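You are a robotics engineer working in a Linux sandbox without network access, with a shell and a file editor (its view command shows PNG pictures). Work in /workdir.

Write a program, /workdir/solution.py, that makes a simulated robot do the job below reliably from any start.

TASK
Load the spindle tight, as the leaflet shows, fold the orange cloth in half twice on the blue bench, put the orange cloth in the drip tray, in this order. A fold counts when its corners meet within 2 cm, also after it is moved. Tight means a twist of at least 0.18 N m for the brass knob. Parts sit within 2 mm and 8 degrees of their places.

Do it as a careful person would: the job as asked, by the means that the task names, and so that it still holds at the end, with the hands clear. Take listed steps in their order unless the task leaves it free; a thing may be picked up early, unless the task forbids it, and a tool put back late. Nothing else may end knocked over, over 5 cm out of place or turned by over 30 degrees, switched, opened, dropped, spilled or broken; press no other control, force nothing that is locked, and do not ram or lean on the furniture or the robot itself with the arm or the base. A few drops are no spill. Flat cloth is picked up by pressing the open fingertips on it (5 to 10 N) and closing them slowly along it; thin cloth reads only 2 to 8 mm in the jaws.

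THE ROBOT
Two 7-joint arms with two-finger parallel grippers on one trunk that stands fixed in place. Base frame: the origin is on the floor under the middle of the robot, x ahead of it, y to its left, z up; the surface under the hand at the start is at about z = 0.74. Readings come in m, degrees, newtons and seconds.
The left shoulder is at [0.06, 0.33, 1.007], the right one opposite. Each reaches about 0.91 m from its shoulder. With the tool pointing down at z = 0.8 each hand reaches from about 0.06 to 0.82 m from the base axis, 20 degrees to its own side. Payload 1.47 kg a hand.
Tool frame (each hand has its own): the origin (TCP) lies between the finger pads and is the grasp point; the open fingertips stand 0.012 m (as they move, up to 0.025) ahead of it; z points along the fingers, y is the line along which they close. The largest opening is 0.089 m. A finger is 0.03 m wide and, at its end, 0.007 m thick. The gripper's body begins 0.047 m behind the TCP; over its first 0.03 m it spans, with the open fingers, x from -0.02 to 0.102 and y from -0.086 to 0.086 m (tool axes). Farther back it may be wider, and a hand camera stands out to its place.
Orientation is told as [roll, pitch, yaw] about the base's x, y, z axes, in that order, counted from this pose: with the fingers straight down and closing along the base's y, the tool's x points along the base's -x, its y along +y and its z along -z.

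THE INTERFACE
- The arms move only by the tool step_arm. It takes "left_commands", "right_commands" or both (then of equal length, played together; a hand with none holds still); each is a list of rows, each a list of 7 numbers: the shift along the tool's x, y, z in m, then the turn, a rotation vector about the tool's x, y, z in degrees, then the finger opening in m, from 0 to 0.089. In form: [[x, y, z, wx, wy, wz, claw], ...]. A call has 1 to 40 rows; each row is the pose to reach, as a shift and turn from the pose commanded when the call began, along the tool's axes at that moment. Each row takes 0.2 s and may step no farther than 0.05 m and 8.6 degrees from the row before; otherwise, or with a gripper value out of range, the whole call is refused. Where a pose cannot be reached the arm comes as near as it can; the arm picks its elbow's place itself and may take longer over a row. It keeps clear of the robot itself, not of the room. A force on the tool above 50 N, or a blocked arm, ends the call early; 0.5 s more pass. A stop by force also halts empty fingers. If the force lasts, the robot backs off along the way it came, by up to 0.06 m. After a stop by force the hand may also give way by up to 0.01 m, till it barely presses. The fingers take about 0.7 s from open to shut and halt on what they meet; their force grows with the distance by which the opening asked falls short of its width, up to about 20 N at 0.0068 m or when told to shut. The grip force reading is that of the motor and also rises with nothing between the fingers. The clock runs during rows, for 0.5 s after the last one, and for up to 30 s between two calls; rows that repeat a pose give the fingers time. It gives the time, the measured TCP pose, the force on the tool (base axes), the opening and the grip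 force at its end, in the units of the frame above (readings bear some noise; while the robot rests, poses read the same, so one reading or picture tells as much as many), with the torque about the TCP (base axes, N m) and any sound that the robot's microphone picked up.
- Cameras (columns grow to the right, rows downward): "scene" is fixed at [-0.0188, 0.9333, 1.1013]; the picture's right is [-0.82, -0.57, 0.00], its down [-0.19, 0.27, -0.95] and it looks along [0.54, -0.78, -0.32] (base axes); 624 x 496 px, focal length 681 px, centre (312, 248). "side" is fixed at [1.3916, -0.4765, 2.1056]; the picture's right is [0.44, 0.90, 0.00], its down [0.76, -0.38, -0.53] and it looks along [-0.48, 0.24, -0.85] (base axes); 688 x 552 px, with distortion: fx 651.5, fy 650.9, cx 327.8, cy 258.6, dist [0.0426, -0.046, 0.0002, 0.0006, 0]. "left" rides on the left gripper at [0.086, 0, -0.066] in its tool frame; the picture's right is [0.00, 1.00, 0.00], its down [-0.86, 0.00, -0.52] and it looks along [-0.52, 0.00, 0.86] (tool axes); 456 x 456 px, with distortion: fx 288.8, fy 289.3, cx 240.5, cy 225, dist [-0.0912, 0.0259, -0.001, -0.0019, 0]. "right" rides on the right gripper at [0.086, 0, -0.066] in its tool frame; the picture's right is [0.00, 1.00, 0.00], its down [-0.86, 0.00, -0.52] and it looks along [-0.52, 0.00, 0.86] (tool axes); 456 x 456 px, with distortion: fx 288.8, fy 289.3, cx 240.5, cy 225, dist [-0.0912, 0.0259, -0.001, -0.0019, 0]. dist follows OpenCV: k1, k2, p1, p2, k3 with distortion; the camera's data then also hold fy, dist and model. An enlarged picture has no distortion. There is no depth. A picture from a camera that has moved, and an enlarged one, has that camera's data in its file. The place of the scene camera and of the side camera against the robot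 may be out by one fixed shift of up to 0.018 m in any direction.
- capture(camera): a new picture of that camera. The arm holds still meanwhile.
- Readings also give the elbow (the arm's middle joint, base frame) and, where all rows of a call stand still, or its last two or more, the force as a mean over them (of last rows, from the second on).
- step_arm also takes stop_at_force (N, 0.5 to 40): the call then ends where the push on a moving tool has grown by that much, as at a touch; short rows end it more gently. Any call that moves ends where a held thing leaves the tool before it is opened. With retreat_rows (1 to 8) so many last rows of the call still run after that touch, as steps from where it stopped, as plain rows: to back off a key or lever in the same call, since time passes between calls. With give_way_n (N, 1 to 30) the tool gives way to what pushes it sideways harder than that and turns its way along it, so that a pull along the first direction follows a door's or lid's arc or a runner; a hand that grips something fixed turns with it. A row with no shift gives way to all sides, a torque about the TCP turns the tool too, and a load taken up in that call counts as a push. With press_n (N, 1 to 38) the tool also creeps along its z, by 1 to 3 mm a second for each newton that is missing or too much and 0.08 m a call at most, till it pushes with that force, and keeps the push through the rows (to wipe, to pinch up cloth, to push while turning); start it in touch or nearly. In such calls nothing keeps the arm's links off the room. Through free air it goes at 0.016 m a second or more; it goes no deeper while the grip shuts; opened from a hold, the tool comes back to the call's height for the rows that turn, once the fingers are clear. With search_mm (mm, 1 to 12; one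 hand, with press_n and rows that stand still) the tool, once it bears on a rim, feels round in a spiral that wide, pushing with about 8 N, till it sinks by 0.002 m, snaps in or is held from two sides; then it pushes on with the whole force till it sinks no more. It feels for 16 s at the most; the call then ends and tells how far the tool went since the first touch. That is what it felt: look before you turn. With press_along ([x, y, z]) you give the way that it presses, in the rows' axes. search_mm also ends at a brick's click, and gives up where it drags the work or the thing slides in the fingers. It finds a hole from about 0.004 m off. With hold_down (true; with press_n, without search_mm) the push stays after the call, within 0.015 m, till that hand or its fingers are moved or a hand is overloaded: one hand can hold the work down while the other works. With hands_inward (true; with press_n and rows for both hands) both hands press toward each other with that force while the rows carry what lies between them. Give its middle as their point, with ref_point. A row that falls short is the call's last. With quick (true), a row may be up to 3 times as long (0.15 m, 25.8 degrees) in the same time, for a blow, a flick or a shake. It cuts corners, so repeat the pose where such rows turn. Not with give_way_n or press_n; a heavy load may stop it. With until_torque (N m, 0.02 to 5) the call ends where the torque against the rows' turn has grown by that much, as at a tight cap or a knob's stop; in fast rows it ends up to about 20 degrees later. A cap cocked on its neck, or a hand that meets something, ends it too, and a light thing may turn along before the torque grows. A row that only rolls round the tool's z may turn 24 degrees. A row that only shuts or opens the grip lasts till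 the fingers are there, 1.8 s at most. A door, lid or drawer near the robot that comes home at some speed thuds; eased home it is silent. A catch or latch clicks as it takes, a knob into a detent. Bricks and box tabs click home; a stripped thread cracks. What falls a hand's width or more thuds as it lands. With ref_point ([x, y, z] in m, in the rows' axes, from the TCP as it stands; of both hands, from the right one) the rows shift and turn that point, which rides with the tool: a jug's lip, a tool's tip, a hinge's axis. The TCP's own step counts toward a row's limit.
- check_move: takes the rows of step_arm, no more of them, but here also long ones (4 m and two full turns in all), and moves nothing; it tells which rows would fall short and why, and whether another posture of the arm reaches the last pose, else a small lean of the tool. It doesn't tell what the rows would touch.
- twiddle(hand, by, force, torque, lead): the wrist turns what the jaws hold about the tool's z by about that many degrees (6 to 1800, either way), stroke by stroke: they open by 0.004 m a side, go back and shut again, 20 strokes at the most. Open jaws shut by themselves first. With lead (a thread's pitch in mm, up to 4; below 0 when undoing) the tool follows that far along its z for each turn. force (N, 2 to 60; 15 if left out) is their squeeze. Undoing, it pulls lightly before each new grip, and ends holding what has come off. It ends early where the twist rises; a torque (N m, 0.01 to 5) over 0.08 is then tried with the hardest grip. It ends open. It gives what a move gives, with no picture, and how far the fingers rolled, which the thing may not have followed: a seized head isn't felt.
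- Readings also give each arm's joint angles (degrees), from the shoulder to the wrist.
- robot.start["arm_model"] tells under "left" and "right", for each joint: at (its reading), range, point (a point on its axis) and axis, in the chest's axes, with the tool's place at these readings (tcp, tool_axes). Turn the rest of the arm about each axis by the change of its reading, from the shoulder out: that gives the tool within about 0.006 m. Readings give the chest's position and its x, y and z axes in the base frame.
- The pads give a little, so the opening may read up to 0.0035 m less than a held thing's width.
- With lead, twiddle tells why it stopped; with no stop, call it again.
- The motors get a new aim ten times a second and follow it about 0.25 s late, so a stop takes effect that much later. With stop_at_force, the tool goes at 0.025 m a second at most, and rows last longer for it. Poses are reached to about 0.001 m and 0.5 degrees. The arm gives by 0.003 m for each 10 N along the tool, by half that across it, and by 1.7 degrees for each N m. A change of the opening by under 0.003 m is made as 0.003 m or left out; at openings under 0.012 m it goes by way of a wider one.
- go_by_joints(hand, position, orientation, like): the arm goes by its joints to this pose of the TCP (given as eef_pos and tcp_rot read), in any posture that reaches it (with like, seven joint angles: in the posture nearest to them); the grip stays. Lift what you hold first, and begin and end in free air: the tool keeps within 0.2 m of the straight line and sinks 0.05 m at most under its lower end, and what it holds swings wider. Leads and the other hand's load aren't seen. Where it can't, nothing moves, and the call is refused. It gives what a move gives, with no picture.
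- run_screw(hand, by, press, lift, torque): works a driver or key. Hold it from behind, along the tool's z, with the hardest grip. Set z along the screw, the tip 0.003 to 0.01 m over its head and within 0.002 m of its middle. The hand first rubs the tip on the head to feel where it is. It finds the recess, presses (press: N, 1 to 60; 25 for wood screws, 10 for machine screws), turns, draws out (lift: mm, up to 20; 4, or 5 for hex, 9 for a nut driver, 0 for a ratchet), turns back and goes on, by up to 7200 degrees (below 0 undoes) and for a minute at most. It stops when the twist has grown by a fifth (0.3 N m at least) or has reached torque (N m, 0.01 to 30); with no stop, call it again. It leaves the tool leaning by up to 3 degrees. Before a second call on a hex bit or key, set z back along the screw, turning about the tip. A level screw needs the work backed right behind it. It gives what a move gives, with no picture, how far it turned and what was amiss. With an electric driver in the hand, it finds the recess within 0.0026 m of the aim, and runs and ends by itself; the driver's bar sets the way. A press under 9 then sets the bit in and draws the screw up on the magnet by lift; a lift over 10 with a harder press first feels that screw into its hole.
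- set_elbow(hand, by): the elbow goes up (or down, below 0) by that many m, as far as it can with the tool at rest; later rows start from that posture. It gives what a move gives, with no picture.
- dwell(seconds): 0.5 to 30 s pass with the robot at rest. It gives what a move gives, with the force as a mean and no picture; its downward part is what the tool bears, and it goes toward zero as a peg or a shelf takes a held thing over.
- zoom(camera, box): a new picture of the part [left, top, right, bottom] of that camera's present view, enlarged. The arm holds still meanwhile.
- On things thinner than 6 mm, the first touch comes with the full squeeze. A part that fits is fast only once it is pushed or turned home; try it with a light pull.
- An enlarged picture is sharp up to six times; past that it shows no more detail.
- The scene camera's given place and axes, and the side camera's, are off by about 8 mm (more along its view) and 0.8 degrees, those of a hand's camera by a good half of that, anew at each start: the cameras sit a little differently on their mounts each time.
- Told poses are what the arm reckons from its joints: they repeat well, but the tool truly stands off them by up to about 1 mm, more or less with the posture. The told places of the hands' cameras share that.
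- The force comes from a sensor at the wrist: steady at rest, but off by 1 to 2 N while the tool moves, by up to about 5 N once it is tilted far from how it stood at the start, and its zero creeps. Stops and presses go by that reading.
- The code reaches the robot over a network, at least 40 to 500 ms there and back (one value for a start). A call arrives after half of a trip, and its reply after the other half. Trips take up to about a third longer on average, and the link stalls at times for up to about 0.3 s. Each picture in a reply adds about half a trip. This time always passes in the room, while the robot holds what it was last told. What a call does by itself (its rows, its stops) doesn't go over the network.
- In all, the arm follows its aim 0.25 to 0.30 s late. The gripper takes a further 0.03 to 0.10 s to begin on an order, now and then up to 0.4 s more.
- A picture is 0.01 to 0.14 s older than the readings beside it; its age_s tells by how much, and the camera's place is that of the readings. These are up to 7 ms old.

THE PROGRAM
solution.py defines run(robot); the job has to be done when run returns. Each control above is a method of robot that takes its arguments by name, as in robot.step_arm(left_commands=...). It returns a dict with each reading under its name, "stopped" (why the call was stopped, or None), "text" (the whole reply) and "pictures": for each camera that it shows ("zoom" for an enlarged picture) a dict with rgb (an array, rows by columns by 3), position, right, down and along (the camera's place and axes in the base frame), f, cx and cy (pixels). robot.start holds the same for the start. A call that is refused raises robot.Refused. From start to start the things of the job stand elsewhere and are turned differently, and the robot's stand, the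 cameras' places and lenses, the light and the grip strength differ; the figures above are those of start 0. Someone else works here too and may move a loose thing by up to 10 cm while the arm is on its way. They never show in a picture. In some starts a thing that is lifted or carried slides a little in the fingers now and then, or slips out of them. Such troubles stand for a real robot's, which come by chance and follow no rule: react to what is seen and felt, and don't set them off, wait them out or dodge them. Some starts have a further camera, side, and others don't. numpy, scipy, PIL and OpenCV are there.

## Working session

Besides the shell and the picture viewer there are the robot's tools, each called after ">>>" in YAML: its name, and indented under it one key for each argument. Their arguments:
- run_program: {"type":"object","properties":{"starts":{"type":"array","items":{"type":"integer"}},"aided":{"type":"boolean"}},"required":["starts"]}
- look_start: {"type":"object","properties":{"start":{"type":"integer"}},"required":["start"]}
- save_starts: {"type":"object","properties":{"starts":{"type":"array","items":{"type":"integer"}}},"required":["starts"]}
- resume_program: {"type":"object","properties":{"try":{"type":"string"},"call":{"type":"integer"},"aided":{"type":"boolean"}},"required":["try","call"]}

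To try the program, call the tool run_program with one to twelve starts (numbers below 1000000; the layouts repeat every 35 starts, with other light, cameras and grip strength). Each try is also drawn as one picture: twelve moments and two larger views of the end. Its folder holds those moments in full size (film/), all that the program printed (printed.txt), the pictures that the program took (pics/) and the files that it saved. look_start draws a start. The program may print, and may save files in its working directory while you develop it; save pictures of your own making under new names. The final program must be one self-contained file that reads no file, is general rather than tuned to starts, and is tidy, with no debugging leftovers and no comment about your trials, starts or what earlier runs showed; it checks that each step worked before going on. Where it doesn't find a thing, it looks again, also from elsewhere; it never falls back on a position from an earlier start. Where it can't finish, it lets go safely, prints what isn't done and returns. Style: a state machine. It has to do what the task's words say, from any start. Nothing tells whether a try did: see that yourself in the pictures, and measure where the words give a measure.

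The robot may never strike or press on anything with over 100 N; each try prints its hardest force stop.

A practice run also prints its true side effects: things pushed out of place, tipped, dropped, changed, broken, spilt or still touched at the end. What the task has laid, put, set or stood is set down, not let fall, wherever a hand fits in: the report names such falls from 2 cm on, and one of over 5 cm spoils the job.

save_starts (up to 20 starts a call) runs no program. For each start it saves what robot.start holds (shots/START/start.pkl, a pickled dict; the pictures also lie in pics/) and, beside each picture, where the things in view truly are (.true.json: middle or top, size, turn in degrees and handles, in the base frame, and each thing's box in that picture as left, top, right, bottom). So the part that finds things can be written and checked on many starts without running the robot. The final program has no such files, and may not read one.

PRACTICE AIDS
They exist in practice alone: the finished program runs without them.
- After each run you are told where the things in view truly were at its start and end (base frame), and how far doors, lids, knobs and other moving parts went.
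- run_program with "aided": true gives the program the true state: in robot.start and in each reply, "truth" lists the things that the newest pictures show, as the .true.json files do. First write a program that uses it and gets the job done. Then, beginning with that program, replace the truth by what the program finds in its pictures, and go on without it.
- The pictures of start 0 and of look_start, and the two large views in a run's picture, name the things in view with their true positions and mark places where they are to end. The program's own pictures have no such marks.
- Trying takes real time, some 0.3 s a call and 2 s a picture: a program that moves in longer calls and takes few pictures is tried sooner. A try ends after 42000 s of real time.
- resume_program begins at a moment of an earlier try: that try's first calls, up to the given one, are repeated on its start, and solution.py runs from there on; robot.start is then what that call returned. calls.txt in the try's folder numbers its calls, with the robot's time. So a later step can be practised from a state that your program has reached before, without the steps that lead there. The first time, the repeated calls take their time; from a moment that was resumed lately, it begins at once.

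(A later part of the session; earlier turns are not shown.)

>>> run_program:
  starts: [528,531,534,537,540,543,546,549,552,555,558,561]

```text
start 528: the program ran to its end; ended at 768 s after 470 calls; force stops 0; side effects: dip knob on the floor; picture: runs/122_start528/film.png
truly, at the start (base frame, m): dipping spindle middle [0.623, 0.326, 0.795], turned 17.0 degrees; white spacer middle [0.523, 0.258, 0.747], turned 48.0 degrees; large stator middle [0.515, 0.104, 0.75], turned -142.0 degrees; white spacer middle [0.349, 0.195, 0.747], turned 46.0 degrees; medium stator middle [0.409, 0.251, 0.748], turned 1.0 degrees; white spacer middle [0.414, 0.085, 0.747], turned 76.0 degrees; small stator middle [0.57, 0.214, 0.747], turned 6.0 degrees; brass knob middle [0.467, 0.398, 0.751], turned 154.0 degrees; orange cloth middle [0.488, -0.132, 0.741], its own corners [[0.328, 0.0, 0.741], [0.351, -0.288, 0.741], [0.648, -0.264, 0.741], [0.622, 0.018, 0.741]], 100% lying open; blue bench top [0.6, -0.1, 0.74], turned -90.0 degrees; drip tray top [0.525, -0.445, 0.744], turned -99.0 degrees; leaflet middle [0.791, 0.192, 0.873], turned -90.0 degrees
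truly, at the end (base frame, m): dipping spindle middle [0.623, 0.329, 0.795], turned 17.0 degrees; white spacer middle [0.623, 0.328, 0.755], turned 161.0 degrees; large stator middle [0.624, 0.329, 0.772], turned -142.0 degrees; white spacer middle [0.624, 0.329, 0.789], turned 46.0 degrees; medium stator middle [0.624, 0.329, 0.804], turned 0.0 degrees; white spacer middle [0.623, 0.329, 0.82], turned 77.0 degrees; small stator middle [0.623, 0.329, 0.834], turned 7.0 degrees; brass knob middle [1.672, 0.588, 0.013], turned -9.0 degrees; orange cloth middle [0.488, -0.132, 0.741], its own corners [[0.328, 0.0, 0.741], [0.351, -0.288, 0.741], [0.648, -0.264, 0.741], [0.622, 0.018, 0.741]], 100% lying open; blue bench top [0.6, -0.1, 0.74], turned -90.0 degrees; drip tray top [0.525, -0.445, 0.744], turned -99.0 degrees; leaflet middle [0.791, 0.192, 0.873], turned -90.0 degrees; drip tray middle [0.525, -0.445, 0.75], turned -99.0 degrees
fetch: the spacer is not where it was
lift_off: stopped in row 5 (left hand): the held thing left the tool; the commanded pose is now the measured one
lift_off: stopped in row 5 (left hand): the held thing left the tool; the commanded pose is now the measured one
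put_down: stopped in row 13 (left hand): the held thing left the tool; the commanded pose is now the measured one
fetch: the knob is nowhere to be seen
fetch: the knob is nowhere to be seen
fetch: the knob is nowhere to be seen
fetch: the knob is nowhere to be seen
fetch: the knob is nowhere to be seen
Not done: the spindle is not loaded tight; the cloth is not folded twice; the cloth is not in the drip tray.

start 531: the program ran to its end; ended at 898 s after 391 calls; force stops 0; side effects: none; picture: runs/122_start531/film.png
truly, at the start (base frame, m): dipping spindle middle [0.567, 0.241, 0.795], turned -108.0 degrees; white spacer middle [0.503, 0.314, 0.747], turned -100.0 degrees; large stator middle [0.381, 0.224, 0.75], turned 113.0 degrees; white spacer middle [0.552, 0.125, 0.747], turned 135.0 degrees; medium stator middle [0.252, 0.237, 0.748], turned 24.0 degrees; white spacer middle [0.386, 0.381, 0.747], turned 119.0 degrees; small stator middle [0.315, 0.12, 0.747], turned -103.0 degrees; brass knob middle [0.238, 0.103, 0.751], turned -131.0 degrees; orange cloth middle [0.42, -0.07, 0.741], its own corners [[0.285, 0.088, 0.741], [0.259, -0.2, 0.741], [0.555, -0.227, 0.741], [0.578, 0.056, 0.741]], 100% lying open; blue bench top [0.55, -0.05, 0.74], turned -90.0 degrees; drip tray top [0.507, -0.365, 0.744], turned -86.0 degrees; leaflet middle [0.754, 0.255, 0.873], turned -97.0 degrees; drip tray middle [0.507, -0.365, 0.75], turned -86.0 degrees
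truly, at the end (base frame, m): dipping spindle middle [0.57, 0.244, 0.795], turned -105.0 degrees; white spacer middle [0.57, 0.245, 0.755], turned -97.0 degrees; large stator middle [0.57, 0.245, 0.772], turned 117.0 degrees; white spacer middle [0.57, 0.244, 0.789], turned 138.0 degrees; medium stator middle [0.57, 0.245, 0.804], turned 23.0 degrees; white spacer middle [0.57, 0.245, 0.82], turned -173.0 degrees; small stator middle [0.57, 0.245, 0.834], turned -104.0 degrees; brass knob middle [0.57, 0.244, 0.853], turned 136.0 degrees; orange cloth middle [0.504, -0.368, 0.748], its own corners [[0.569, -0.291, 0.748], [0.565, -0.292, 0.746], [0.569, -0.299, 0.745], [0.566, -0.294, 0.75]], 26% lying open; blue bench top [0.55, -0.05, 0.74], turned -90.0 degrees; drip tray top [0.507, -0.365, 0.744], turned -86.0 degrees; drip tray middle [0.507, -0.365, 0.75], turned -86.0 degrees
thread: stopped in row 6 (left hand): the held thing left the tool; the commanded pose is now the measured one
The spindle is loaded tight and the folded cloth lies in the drip tray.

start 534: the program ran to its end; ended at 580 s after 278 calls; force stops 0; side effects: none; picture: runs/122_start534/film.png
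truly, at the start (base frame, m): dipping spindle middle [0.57, 0.218, 0.795], turned 51.0 degrees; white spacer middle [0.45, 0.308, 0.747], turned -107.0 degrees; large stator middle [0.606, 0.063, 0.75], turned 178.0 degrees; white spacer middle [0.272, 0.135, 0.747], turned 5.0 degrees; medium stator middle [0.525, 0.111, 0.748], turned -61.0 degrees; white spacer middle [0.394, 0.151, 0.747], turned -33.0 degrees; small stator middle [0.293, 0.409, 0.747], turned -172.0 degrees; brass knob middle [0.436, 0.223, 0.751], turned -91.0 degrees; orange cloth middle [0.445, -0.127, 0.741], its own corners [[0.322, 0.04, 0.741], [0.275, -0.245, 0.741], [0.568, -0.294, 0.741], [0.612, -0.014, 0.741]], 100% lying open; blue bench top [0.55, -0.1, 0.74], turned -90.0 degrees; drip tray top [0.415, -0.487, 0.744], turned -55.0 degrees; leaflet middle [0.756, 0.149, 0.873], turned -93.0 degrees; drip tray middle [0.415, -0.487, 0.75], turned -55.0 degrees
truly, at the end (base frame, m): dipping spindle middle [0.573, 0.222, 0.795], turned 55.0 degrees; white spacer middle [0.573, 0.222, 0.755], turned -143.0 degrees; large stator middle [0.573, 0.223, 0.772], turned 180.0 degrees; white spacer middle [0.573, 0.223, 0.82], turned 8.0 degrees; medium stator middle [0.573, 0.222, 0.804], turned -59.0 degrees; white spacer middle [0.573, 0.223, 0.789], turned -31.0 degrees; small stator middle [0.573, 0.223, 0.834], turned -172.0 degrees; brass knob middle [0.573, 0.222, 0.853], turned -2.0 degrees; orange cloth middle [0.42, -0.486, 0.748], its own corners [[0.439, -0.388, 0.748], [0.436, -0.389, 0.747], [0.443, -0.393, 0.745], [0.438, -0.392, 0.75]], 27% lying open; blue bench top [0.55, -0.1, 0.74], turned -90.0 degrees; drip tray top [0.415, -0.487, 0.744], turned -55.0 degrees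; drip tray middle [0.415, -0.487, 0.75], turned -55.0 degrees
The spindle is loaded tight and the folded cloth lies in the drip tray.

start 537: the program ran to its end; ended at 803 s after 381 calls; force stops 0; side effects: none; picture: runs/122_start537/film.png
truly, at the start (base frame, m): dipping spindle middle [0.573, 0.119, 0.795], turned -86.0 degrees; white spacer middle [0.47, 0.13, 0.747], turned 95.0 degrees; large stator middle [0.391, 0.093, 0.75], turned -129.0 degrees; white spacer middle [0.559, 0.226, 0.747], turned -155.0 degrees; medium stator middle [0.489, 0.324, 0.748], turned 53.0 degrees; white spacer middle [0.505, 0.167, 0.747], turned -25.0 degrees; small stator middle [0.449, 0.215, 0.747], turned 164.0 degrees; brass knob middle [0.337, 0.381, 0.751], turned 173.0 degrees; orange cloth middle [0.485, -0.119, 0.741], its own corners [[0.353, 0.041, 0.741], [0.321, -0.246, 0.741], [0.617, -0.279, 0.741], [0.646, 0.003, 0.741]], 100% lying open; blue bench top [0.6, -0.1, 0.74], turned -90.0 degrees; drip tray top [0.527, -0.395, 0.744], turned -89.0 degrees; leaflet middle [0.773, 0.238, 0.873], turned -98.0 degrees; drip tray middle [0.527, -0.395, 0.75], turned -89.0 degrees
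truly, at the end (base frame, m): dipping spindle middle [0.575, 0.123, 0.795], turned -88.0 degrees; white spacer middle [0.576, 0.124, 0.789], turned 94.0 degrees; large stator middle [0.576, 0.123, 0.772], turned -31.0 degrees; white spacer middle [0.575, 0.124, 0.82], turned -157.0 degrees; medium stator middle [0.575, 0.124, 0.804], turned 51.0 degrees; white spacer middle [0.575, 0.124, 0.755], turned -27.0 degrees; small stator middle [0.575, 0.124, 0.834], turned 165.0 degrees; brass knob middle [0.575, 0.123, 0.853], turned 167.0 degrees; orange cloth middle [0.52, -0.393, 0.748], its own corners [[0.588, -0.32, 0.748], [0.585, -0.32, 0.747], [0.588, -0.327, 0.745], [0.585, -0.323, 0.75]], 25% lying open; blue bench top [0.6, -0.1, 0.74], turned -90.0 degrees; drip tray top [0.527, -0.395, 0.744], turned -89.0 degrees; drip tray middle [0.527, -0.395, 0.75], turned -89.0 degrees
fetch: the large stator is not where it was
lift_off: stopped in row 6 (left hand): the held thing left the tool; the commanded pose is now the measured one
The spindle is loaded tight and the folded cloth lies in the drip tray.

start 540: the program ran to its end; ended at 632 s after 311 calls; force stops 0; side effects: none; picture: runs/122_start540/film.png
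truly, at the start (base frame, m): dipping spindle middle [0.559, 0.096, 0.795], turned 179.0 degrees; white spacer middle [0.393, 0.26, 0.747], turned 70.0 degrees; large stator middle [0.366, 0.156, 0.75], turned 93.0 degrees; white spacer middle [0.462, 0.141, 0.747], turned 101.0 degrees; medium stator middle [0.538, 0.182, 0.748], turned -24.0 degrees; white spacer middle [0.331, 0.084, 0.747], turned 163.0 degrees; small stator middle [0.365, 0.435, 0.747], turned 136.0 degrees; brass knob middle [0.626, 0.305, 0.751], turned -167.0 degrees; orange cloth middle [0.518, -0.112, 0.741], its own corners [[0.349, 0.008, 0.741], [0.394, -0.278, 0.741], [0.688, -0.231, 0.741], [0.641, 0.048, 0.741]], 100% lying open; blue bench top [0.6, -0.1, 0.74], turned -90.0 degrees; drip tray top [0.561, -0.468, 0.744], turned -122.0 degrees; leaflet middle [0.796, 0.205, 0.873], turned -90.0 degrees; drip tray middle [0.561, -0.468, 0.75], turned -122.0 degrees
truly, at the end (base frame, m): dipping spindle middle [0.566, 0.099, 0.795], turned 178.0 degrees; white spacer middle [0.566, 0.098, 0.82], turned 70.0 degrees; large stator middle [0.567, 0.098, 0.772], turned 92.0 degrees; white spacer middle [0.566, 0.098, 0.755], turned 100.0 degrees; medium stator middle [0.566, 0.099, 0.804], turned -18.0 degrees; white spacer middle [0.566, 0.098, 0.789], turned 162.0 degrees; small stator middle [0.566, 0.098, 0.834], turned -122.0 degrees; brass knob middle [0.566, 0.099, 0.853], turned -13.0 degrees; orange cloth middle [0.553, -0.463, 0.748], its own corners [[0.649, -0.433, 0.748], [0.645, -0.431, 0.746], [0.644, -0.439, 0.745], [0.646, -0.436, 0.75]], 26% lying open; blue bench top [0.6, -0.1, 0.74], turned -90.0 degrees; drip tray top [0.561, -0.468, 0.744], turned -122.0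 degrees; drip tray middle [0.561, -0.468, 0.75], turned -122.0 degrees
fetch: the small stator is not where it was
The spindle is loaded tight and the folded cloth lies in the drip tray.

start 543: the program ran to its end; ended at 686 s after 308 calls; force stops 0; side effects: none; picture: runs/122_start543/film.png
truly, at the start (base frame, m): dipping spindle middle [0.496, 0.229, 0.795], turned 59.0 degrees; white spacer middle [0.349, 0.231, 0.747], turned -87.0 degrees; large stator middle [0.433, 0.122, 0.75], turned -112.0 degrees; white spacer middle [0.351, 0.068, 0.747], turned 97.0 degrees; medium stator middle [0.545, 0.413, 0.748], turned -78.0 degrees; white spacer middle [0.648, 0.271, 0.747], turned -43.0 degrees; small stator middle [0.544, 0.072, 0.747], turned -79.0 degrees; brass knob middle [0.365, 0.289, 0.751], turned -142.0 degrees; orange cloth middle [0.481, -0.127, 0.741], its own corners [[0.371, 0.049, 0.741], [0.302, -0.232, 0.741], [0.591, -0.303, 0.741], [0.656, -0.026, 0.741]], 100% lying open; blue bench top [0.6, -0.1, 0.74], turned -90.0 degrees; drip tray top [0.492, -0.442, 0.744], turned -74.0 degrees; leaflet middle [0.81, 0.126, 0.873], turned -91.0 degrees; drip tray middle [0.492, -0.442, 0.75], turned -74.0 degrees
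truly, at the end (base frame, m): dipping spindle middle [0.495, 0.237, 0.795], turned 56.0 degrees; white spacer middle [0.496, 0.237, 0.755], turned -91.0 degrees; large stator middle [0.496, 0.237, 0.772], turned -114.0 degrees; white spacer middle [0.495, 0.237, 0.82], turned 93.0 degrees; medium stator middle [0.496, 0.237, 0.804], turned -80.0 degrees; white spacer middle [0.495, 0.237, 0.789], turned -44.0 degrees; small stator middle [0.496, 0.237, 0.834], turned -80.0 degrees; brass knob middle [0.495, 0.237, 0.853], turned -83.0 degrees; orange cloth middle [0.498, -0.445, 0.748], its own corners [[0.548, -0.357, 0.748], [0.544, -0.359, 0.746], [0.548, -0.366, 0.745], [0.546, -0.361, 0.75]], 26% lying open; blue bench top [0.6, -0.1, 0.74], turned -90.0 degrees; drip tray top [0.492, -0.442, 0.744], turned -74.0 degrees; drip tray middle [0.492, -0.442, 0.75], turned -74.0 degrees
screw_down: an arm fell short
The spindle is loaded tight and the folded cloth lies in the drip tray.

start 546: the program ran to its end; ended at 554 s after 286 calls; force stops 0; side effects: none; picture: runs/122_start546/film.png
truly, at the start (base frame, m): dipping spindle middle [0.578, 0.078, 0.795], turned -85.0 degrees; white spacer middle [0.424, 0.077, 0.747], turned -66.0 degrees; large stator middle [0.587, 0.183, 0.75], turned -30.0 degrees; white spacer middle [0.549, 0.334, 0.747], turned 18.0 degrees; medium stator middle [0.496, 0.217, 0.748], turned -167.0 degrees; white spacer middle [0.561, 0.242, 0.747], turned 39.0 degrees; small stator middle [0.384, 0.285, 0.747], turned -23.0 degrees; brass knob middle [0.391, 0.225, 0.751], turned -39.0 degrees; orange cloth middle [0.48, -0.182, 0.741], its own corners [[0.338, -0.031, 0.741], [0.325, -0.319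, 0.741], [0.623, -0.333, 0.741], [0.632, -0.049, 0.741]], 100% lying open; blue bench top [0.65, -0.15, 0.74], turned -90.0 degrees; drip tray top [0.6, -0.472, 0.744], turned -106.0 degrees
truly, at the end (base frame, m): dipping spindle middle [0.58, 0.079, 0.795], turned -85.0 degrees; white spacer middle [0.581, 0.079, 0.755], turned -66.0 degrees; large stator middle [0.581, 0.079, 0.772], turned -30.0 degrees; white spacer middle [0.58, 0.079, 0.82], turned 19.0 degrees; medium stator middle [0.581, 0.079, 0.804], turned -167.0 degrees; white spacer middle [0.581, 0.079, 0.789], turned 39.0 degrees; small stator middle [0.58, 0.079, 0.834], turned -23.0 degrees; brass knob middle [0.58, 0.079, 0.853], turned 13.0 degrees; orange cloth middle [0.603, -0.477, 0.748], its own corners [[0.688, -0.425, 0.748], [0.685, -0.425, 0.747], [0.687, -0.432, 0.745], [0.685, -0.428, 0.75]], 26% lying open; blue bench top [0.65, -0.15, 0.74], turned -90.0 degrees; drip tray top [0.6, -0.472, 0.744], turned -106.0 degrees; drip tray middle [0.6, -0.472, 0.75], turned -106.0 degrees
The spindle is loaded tight and the folded cloth lies in the drip tray.

start 549: the program ran to its end; ended at 613 s after 300 calls; force stops 0; side effects: none; picture: runs/122_start549/film.png
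truly, at the start (base frame, m): dipping spindle middle [0.473, 0.109, 0.795], turned -118.0 degrees; white spacer middle [0.291, 0.091, 0.747], turned -8.0 degrees; large stator middle [0.664, 0.128, 0.75], turned -68.0 degrees; white spacer middle [0.317, 0.217, 0.747], turned -147.0 degrees; medium stator middle [0.448, 0.332, 0.748], turned -47.0 degrees; white spacer middle [0.345, 0.254, 0.747], turned -73.0 degrees; small stator middle [0.379, 0.08, 0.747], turned 151.0 degrees; brass knob middle [0.514, 0.189, 0.751], turned -75.0 degrees; orange cloth middle [0.464, -0.135, 0.741], its own corners [[0.326, 0.02, 0.741], [0.306, -0.268, 0.741], [0.603, -0.29, 0.741], [0.619, -0.006, 0.741]], 100% lying open; blue bench top [0.6, -0.1, 0.74], turned -90.0 degrees; drip tray top [0.523, -0.498, 0.744], turned -100.0 degrees; drip tray middle [0.523, -0.498, 0.75], turned -100.0 degrees; leaflet middle [0.828, 0.178, 0.873], turned -90.0 degrees
truly, at the end (base frame, m): dipping spindle middle [0.473, 0.108, 0.795], turned -115.0 degrees; white spacer middle [0.473, 0.109, 0.755], turned 97.0 degrees; large stator middle [0.473, 0.109, 0.772], turned -66.0 degrees; white spacer middle [0.474, 0.109, 0.789], turned -147.0 degrees; medium stator middle [0.473, 0.109, 0.804], turned -49.0 degrees; white spacer middle [0.473, 0.108, 0.82], turned -74.0 degrees; small stator middle [0.473, 0.109, 0.834], turned 149.0 degrees; brass knob middle [0.473, 0.108, 0.853], turned -102.0 degrees; orange cloth middle [0.529, -0.502, 0.747], its own corners [[0.61, -0.443, 0.748], [0.608, -0.442, 0.746], [0.61, -0.453, 0.745], [0.607, -0.447, 0.75]], 26% lying open; blue bench top [0.6, -0.1, 0.74], turned -90.0 degrees; drip tray top [0.523, -0.498, 0.744], turned -100.0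 degrees; drip tray middle [0.523, -0.498, 0.75], turned -100.0 degrees
fetch: the spacer is not where it was
The spindle is loaded tight and the folded cloth lies in the drip tray.

start 552: the program ran to its end; ended at 615 s after 282 calls; force stops 0; side effects: none; picture: runs/122_start552/film.png
truly, at the start (base frame, m): dipping spindle middle [0.676, 0.164, 0.795], turned 7.0 degrees; white spacer middle [0.591, 0.143, 0.747], turned -60.0 degrees; large stator middle [0.394, 0.397, 0.75], turned 116.0 degrees; white spacer middle [0.487, 0.371, 0.747], turned 74.0 degrees; medium stator middle [0.407, 0.284, 0.748], turned -122.0 degrees; white spacer middle [0.391, 0.164, 0.747], turned -64.0 degrees; small stator middle [0.727, 0.354, 0.747], turned -7.0 degrees; brass knob middle [0.552, 0.256, 0.751], turned -96.0 degrees; orange cloth middle [0.469, -0.026, 0.741], its own corners [[0.315, 0.114, 0.741], [0.325, -0.175, 0.741], [0.623, -0.165, 0.741], [0.61, 0.118, 0.741]], 100% lying open; blue bench top [0.65, -0.05, 0.74], turned -90.0 degrees; drip tray top [0.472, -0.414, 0.744], turned -72.0 degrees; leaflet middle [0.867, 0.245, 0.873], turned -89.0 degrees
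truly, at the end (base frame, m): dipping spindle middle [0.681, 0.164, 0.795], turned 8.0 degrees; white spacer middle [0.681, 0.163, 0.755], turned -60.0 degrees; large stator middle [0.681, 0.163, 0.772], turned 117.0 degrees; white spacer middle [0.681, 0.164, 0.789], turned 76.0 degrees; medium stator middle [0.681, 0.164, 0.804], turned -125.0 degrees; white spacer middle [0.681, 0.164, 0.82], turned -64.0 degrees; small stator middle [0.681, 0.164, 0.834], turned -11.0 degrees; brass knob middle [0.681, 0.164, 0.853], turned 76.0 degrees; orange cloth middle [0.476, -0.414, 0.747], its own corners [[0.522, -0.325, 0.748], [0.522, -0.327, 0.746], [0.526, -0.333, 0.745], [0.519, -0.329, 0.75]], 26% lying open; blue bench top [0.65, -0.05, 0.74], turned -90.0 degrees; drip tray top [0.472, -0.414, 0.744], turned -72.0 degrees; drip tray middle [0.472, -0.414, 0.75], turned -72.0 degrees
The spindle is loaded tight and the folded cloth lies in the drip tray.

start 555: the program ran to its end; ended at 584 s after 284 calls; force stops 0; side effects: none; picture: runs/122_start555/film.png
truly, at the start (base frame, m): dipping spindle middle [0.314, 0.337, 0.795], turned 168.0 degrees; white spacer middle [0.383, 0.067, 0.747], turned -154.0 degrees; large stator middle [0.59, 0.311, 0.75], turned -145.0 degrees; white spacer middle [0.381, 0.149, 0.747], turned 8.0 degrees; medium stator middle [0.499, 0.256, 0.748], turned -129.0 degrees; white spacer middle [0.483, 0.133, 0.747], turned 180.0 degrees; small stator middle [0.432, 0.197, 0.747], turned -20.0 degrees; brass knob middle [0.559, 0.132, 0.751], turned 100.0 degrees; orange cloth middle [0.419, -0.096, 0.741], its own corners [[0.265, 0.043, 0.741], [0.276, -0.246, 0.741], [0.573, -0.235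, 0.741], [0.56, 0.049, 0.741]], 100% lying open; blue bench top [0.6, -0.1, 0.74], turned -90.0 degrees; drip tray top [0.495, -0.416, 0.744], turned -62.0 degrees; drip tray middle [0.495, -0.416, 0.75], turned -62.0 degrees; leaflet middle [0.767, 0.119, 0.873], turned -92.0 degrees
truly, at the end (base frame, m): dipping spindle middle [0.315, 0.34, 0.795], turned 170.0 degrees; white spacer middle [0.315, 0.34, 0.82], turned -153.0 degrees; large stator middle [0.315, 0.34, 0.772], turned -149.0 degrees; white spacer middle [0.315, 0.34, 0.755], turned 0.0 degrees; medium stator middle [0.315, 0.34, 0.804], turned -127.0 degrees; white spacer middle [0.315, 0.34, 0.789], turned -179.0 degrees; small stator middle [0.315, 0.34, 0.834], turned -21.0 degrees; brass knob middle [0.315, 0.34, 0.853], turned -142.0 degrees; orange cloth middle [0.496, -0.418, 0.748], its own corners [[0.525, -0.321, 0.748], [0.524, -0.324, 0.747], [0.528, -0.329, 0.745], [0.523, -0.327, 0.75]], 27% lying open; blue bench top [0.6, -0.1, 0.74], turned -90.0 degrees; drip tray top [0.495, -0.416, 0.744], turned -62.0 degrees; drip tray middle [0.495, -0.416, 0.75], turned -62.0 degrees
The spindle is loaded tight and the folded cloth lies in the drip tray.

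start 558: the program ran to its end; ended at 759 s after 356 calls; force stops 0; side effects: none; picture: runs/122_start558/film.png
truly, at the start (base frame, m): dipping spindle middle [0.535, 0.353, 0.795], turned 107.0 degrees; white spacer middle [0.4, 0.38, 0.747], turned 149.0 degrees; large stator middle [0.541, 0.251, 0.75], turned 124.0 degrees; white spacer middle [0.259, 0.32, 0.747], turned -22.0 degrees; medium stator middle [0.312, 0.308, 0.748], turned -92.0 degrees; white spacer middle [0.563, 0.179, 0.747], turned -107.0 degrees; small stator middle [0.31, 0.148, 0.747], turned 67.0 degrees; brass knob middle [0.372, 0.29, 0.751], turned 34.0 degrees; orange cloth middle [0.443, -0.077, 0.741], its own corners [[0.295, 0.068, 0.741], [0.293, -0.22, 0.741], [0.591, -0.222, 0.741], [0.59, 0.061, 0.741]], 98% lying open; blue bench top [0.55, -0.05, 0.74], turned -90.0 degrees; drip tray top [0.387, -0.427, 0.744], turned -94.0 degrees; drip tray middle [0.387, -0.427, 0.75], turned -94.0 degrees; leaflet middle [0.731, 0.254, 0.873], turned -93.0 degrees
truly, at the end (base frame, m): dipping spindle middle [0.538, 0.36, 0.795], turned 112.0 degrees; white spacer middle [0.538, 0.36, 0.755], turned 141.0 degrees; large stator middle [0.539, 0.36, 0.772], turned 126.0 degrees; white spacer middle [0.538, 0.36, 0.82], turned -25.0 degrees; medium stator middle [0.538, 0.36, 0.804], turned -93.0 degrees; white spacer middle [0.539, 0.36, 0.789], turned 94.0 degrees; small stator middle [0.538, 0.36, 0.834], turned 174.0 degrees; brass knob middle [0.538, 0.36, 0.853], turned -138.0 degrees; orange cloth middle [0.394, -0.424, 0.748], its own corners [[0.473, -0.361, 0.748], [0.469, -0.362, 0.746], [0.471, -0.369, 0.745], [0.469, -0.363, 0.75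]], 26% lying open; blue bench top [0.55, -0.05, 0.74], turned -90.0 degrees; drip tray top [0.387, -0.427, 0.744], turned -94.0 degrees; drip tray middle [0.387, -0.427, 0.75], turned -94.0 degrees
fetch: the spacer is not where it was
lift_off: stopped in row 6 (left hand): the held thing left the tool; the commanded pose is now the measured one
lift_off: stopped in row 6 (left hand): the held thing left the tool; the commanded pose is now the measured one
The spindle is loaded tight and the folded cloth lies in the drip tray.

start 561: the program ran to its end; ended at 592 s after 284 calls; force stops 0; side effects: none; picture: runs/122_start561/film.png
truly, at the start (base frame, m): dipping spindle middle [0.522, 0.353, 0.795], turned 2.0 degrees; white spacer middle [0.336, 0.17, 0.747], turned -94.0 degrees; large stator middle [0.546, 0.116, 0.75], turned 91.0 degrees; white spacer middle [0.568, 0.232, 0.747], turned -135.0 degrees; medium stator middle [0.339, 0.302, 0.748], turned 107.0 degrees; white spacer middle [0.568, 0.186, 0.747], turned 140.0 degrees; small stator middle [0.482, 0.198, 0.747], turned -11.0 degrees; brass knob middle [0.38, 0.07, 0.751], turned -130.0 degrees; orange cloth middle [0.428, -0.146, 0.741], its own corners [[0.296, 0.014, 0.741], [0.265, -0.274, 0.741], [0.561, -0.306, 0.741], [0.588, -0.023, 0.741]], 100% lying open; blue bench top [0.55, -0.1, 0.74], turned -90.0 degrees; drip tray top [0.444, -0.431, 0.744], turned -88.0 degrees; leaflet middle [0.757, 0.188, 0.873], turned -96.0 degrees; drip tray middle [0.444, -0.431, 0.75], turned -88.0 degrees
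truly, at the end (base frame, m): dipping spindle middle [0.524, 0.356, 0.795], turned 3.0 degrees; white spacer middle [0.524, 0.356, 0.82], turned -91.0 degrees; large stator middle [0.524, 0.357, 0.772], turned 94.0 degrees; white spacer middle [0.524, 0.357, 0.755], turned -134.0 degrees; medium stator middle [0.524, 0.356, 0.804], turned 110.0 degrees; white spacer middle [0.523, 0.356, 0.789], turned 143.0 degrees; small stator middle [0.524, 0.357, 0.834], turned -3.0 degrees; brass knob middle [0.524, 0.356, 0.853], turned 170.0 degrees; orange cloth middle [0.45, -0.435, 0.747], its own corners [[0.517, -0.36, 0.748], [0.516, -0.361, 0.747], [0.518, -0.367, 0.745], [0.514, -0.364, 0.75]], 26% lying open; blue bench top [0.55, -0.1, 0.74], turned -90.0 degrees; drip tray top [0.444, -0.431, 0.744], turned -88.0 degrees; drip tray middle [0.444, -0.431, 0.75], turned -88.0 degrees
The spindle is loaded tight and the folded cloth lies in the drip tray.
```

```bash
cd /workdir && md5sum solution.py keep/final_v7.py && wc -l solution.py src/*.py && cat ls1 lh lr fin bld
```

```text
479a952c5744ea2f6bff75f1d1f7c933  solution.py
479a952c5744ea2f6bff75f1d1f7c933  keep/final_v7.py
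  1539 solution.py
   345 src/a_core.py
   137 src/b_view.py
    43 src/c_aided.py
   276 src/c_vision.py
   791 src/d_job.py
    70 src/old_b_view.py
   388 src/old_d_job.py
     5 src/s_cal.py
     7 src/s_cloth.py
    18 src/s_cloth2.py
    22 src/s_cloth3.py
    11 src/s_dur.py
     4 src/s_e.py
    31 src/s_exp.py
     9 src/s_init.py
    46 src/s_inset.py
     5 src/s_knob.py
    30 src/s_lay.py
    18 src/s_lay2.py
    31 src/s_lie.py
    20 src/s_pinch.py
    28 src/s_pinch2.py
    32 src/s_pinch3.py
    45 src/s_pinch4.py
     6 src/s_res.py
     1 src/s_res0.py
    26 src/s_res10.py
    11 src/s_res11.py
    12 src/s_res3.py
     8 src/s_res4.py
    16 src/s_res5.py
    14 src/s_res6.py
    23 src/s_res7.py
    20 src/s_res8.py
     7 src/s_res9.py
     1 src/s_spec.py
     4 src/s_v.py
    82 src/z_dev.py
  4182 total
#!/bin/bash
# ls1 RUN: troubles only
for d in /workdir/runs/$1_*; do echo "${d##*start}: $(grep 'PRINT\|REFUSED\|rror\|held err' $d/dbg.txt | grep -v 'all the layers' | sed 's/PRINT //; s/The spindle is loaded.*/OK/; s/stopped in row [0-9]* (left hand): the held thing left the tool.*/slip/; s/; the commanded.*//; s/is not where it was/moved/' | cut -c1-90 | tr '\n' ';')"; done
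#!/bin/bash
# lh RUN: cloth summary
for d in /workdir/runs/$1_*; do echo "${d##*start}: $(grep '^pinch\|^hem\|^cloth' $d/dbg.txt | sed 's/^cloth.*size \[\([0-9]*\)\.[0-9], \([0-9]*\).*near \([0-9]*\) far \([0-9]*\)/(\1x\2 \3)/; s/pinch \[0\.0\([0-9]*\), 0\.0\([0-9]*\)\]/\1|\2/; s/pinch \[0\.0\([0-9]*\)\]/\1/; s/, /,/g' | tr '\n' ' ') $(grep '^cloth' $d/dbg.txt | tail -1 | sed 's/.*far/far/')"; done
#!/bin/bash
for d in /workdir/runs/$1_*; do echo -n "${d##*start}: $(grep -h '^room' $d/dbg.txt | sed 's/room //; s/\.0//g' | tr '\n' ' '); "; done; echo
#!/bin/bash
# fin: the final solution.py, without the logging lines
cd /workdir; cat src/a_core.py src/b_view.py src/c_vision.py src/d_job.py | grep -v '^ *\(note\|tag\)(' > solution.py
python3 -m py_compile solution.py && grep -n 'note(\|tag(' solution.py; md5sum solution.py; wc -l solution.py
#!/bin/bash
# bld file...: joins src files into solution.py
cd /workdir; f=""; for a in "$@"; do f="$f src/$a.py"; done; cat $f > solution.py; python3 -m py_compile solution.py
```

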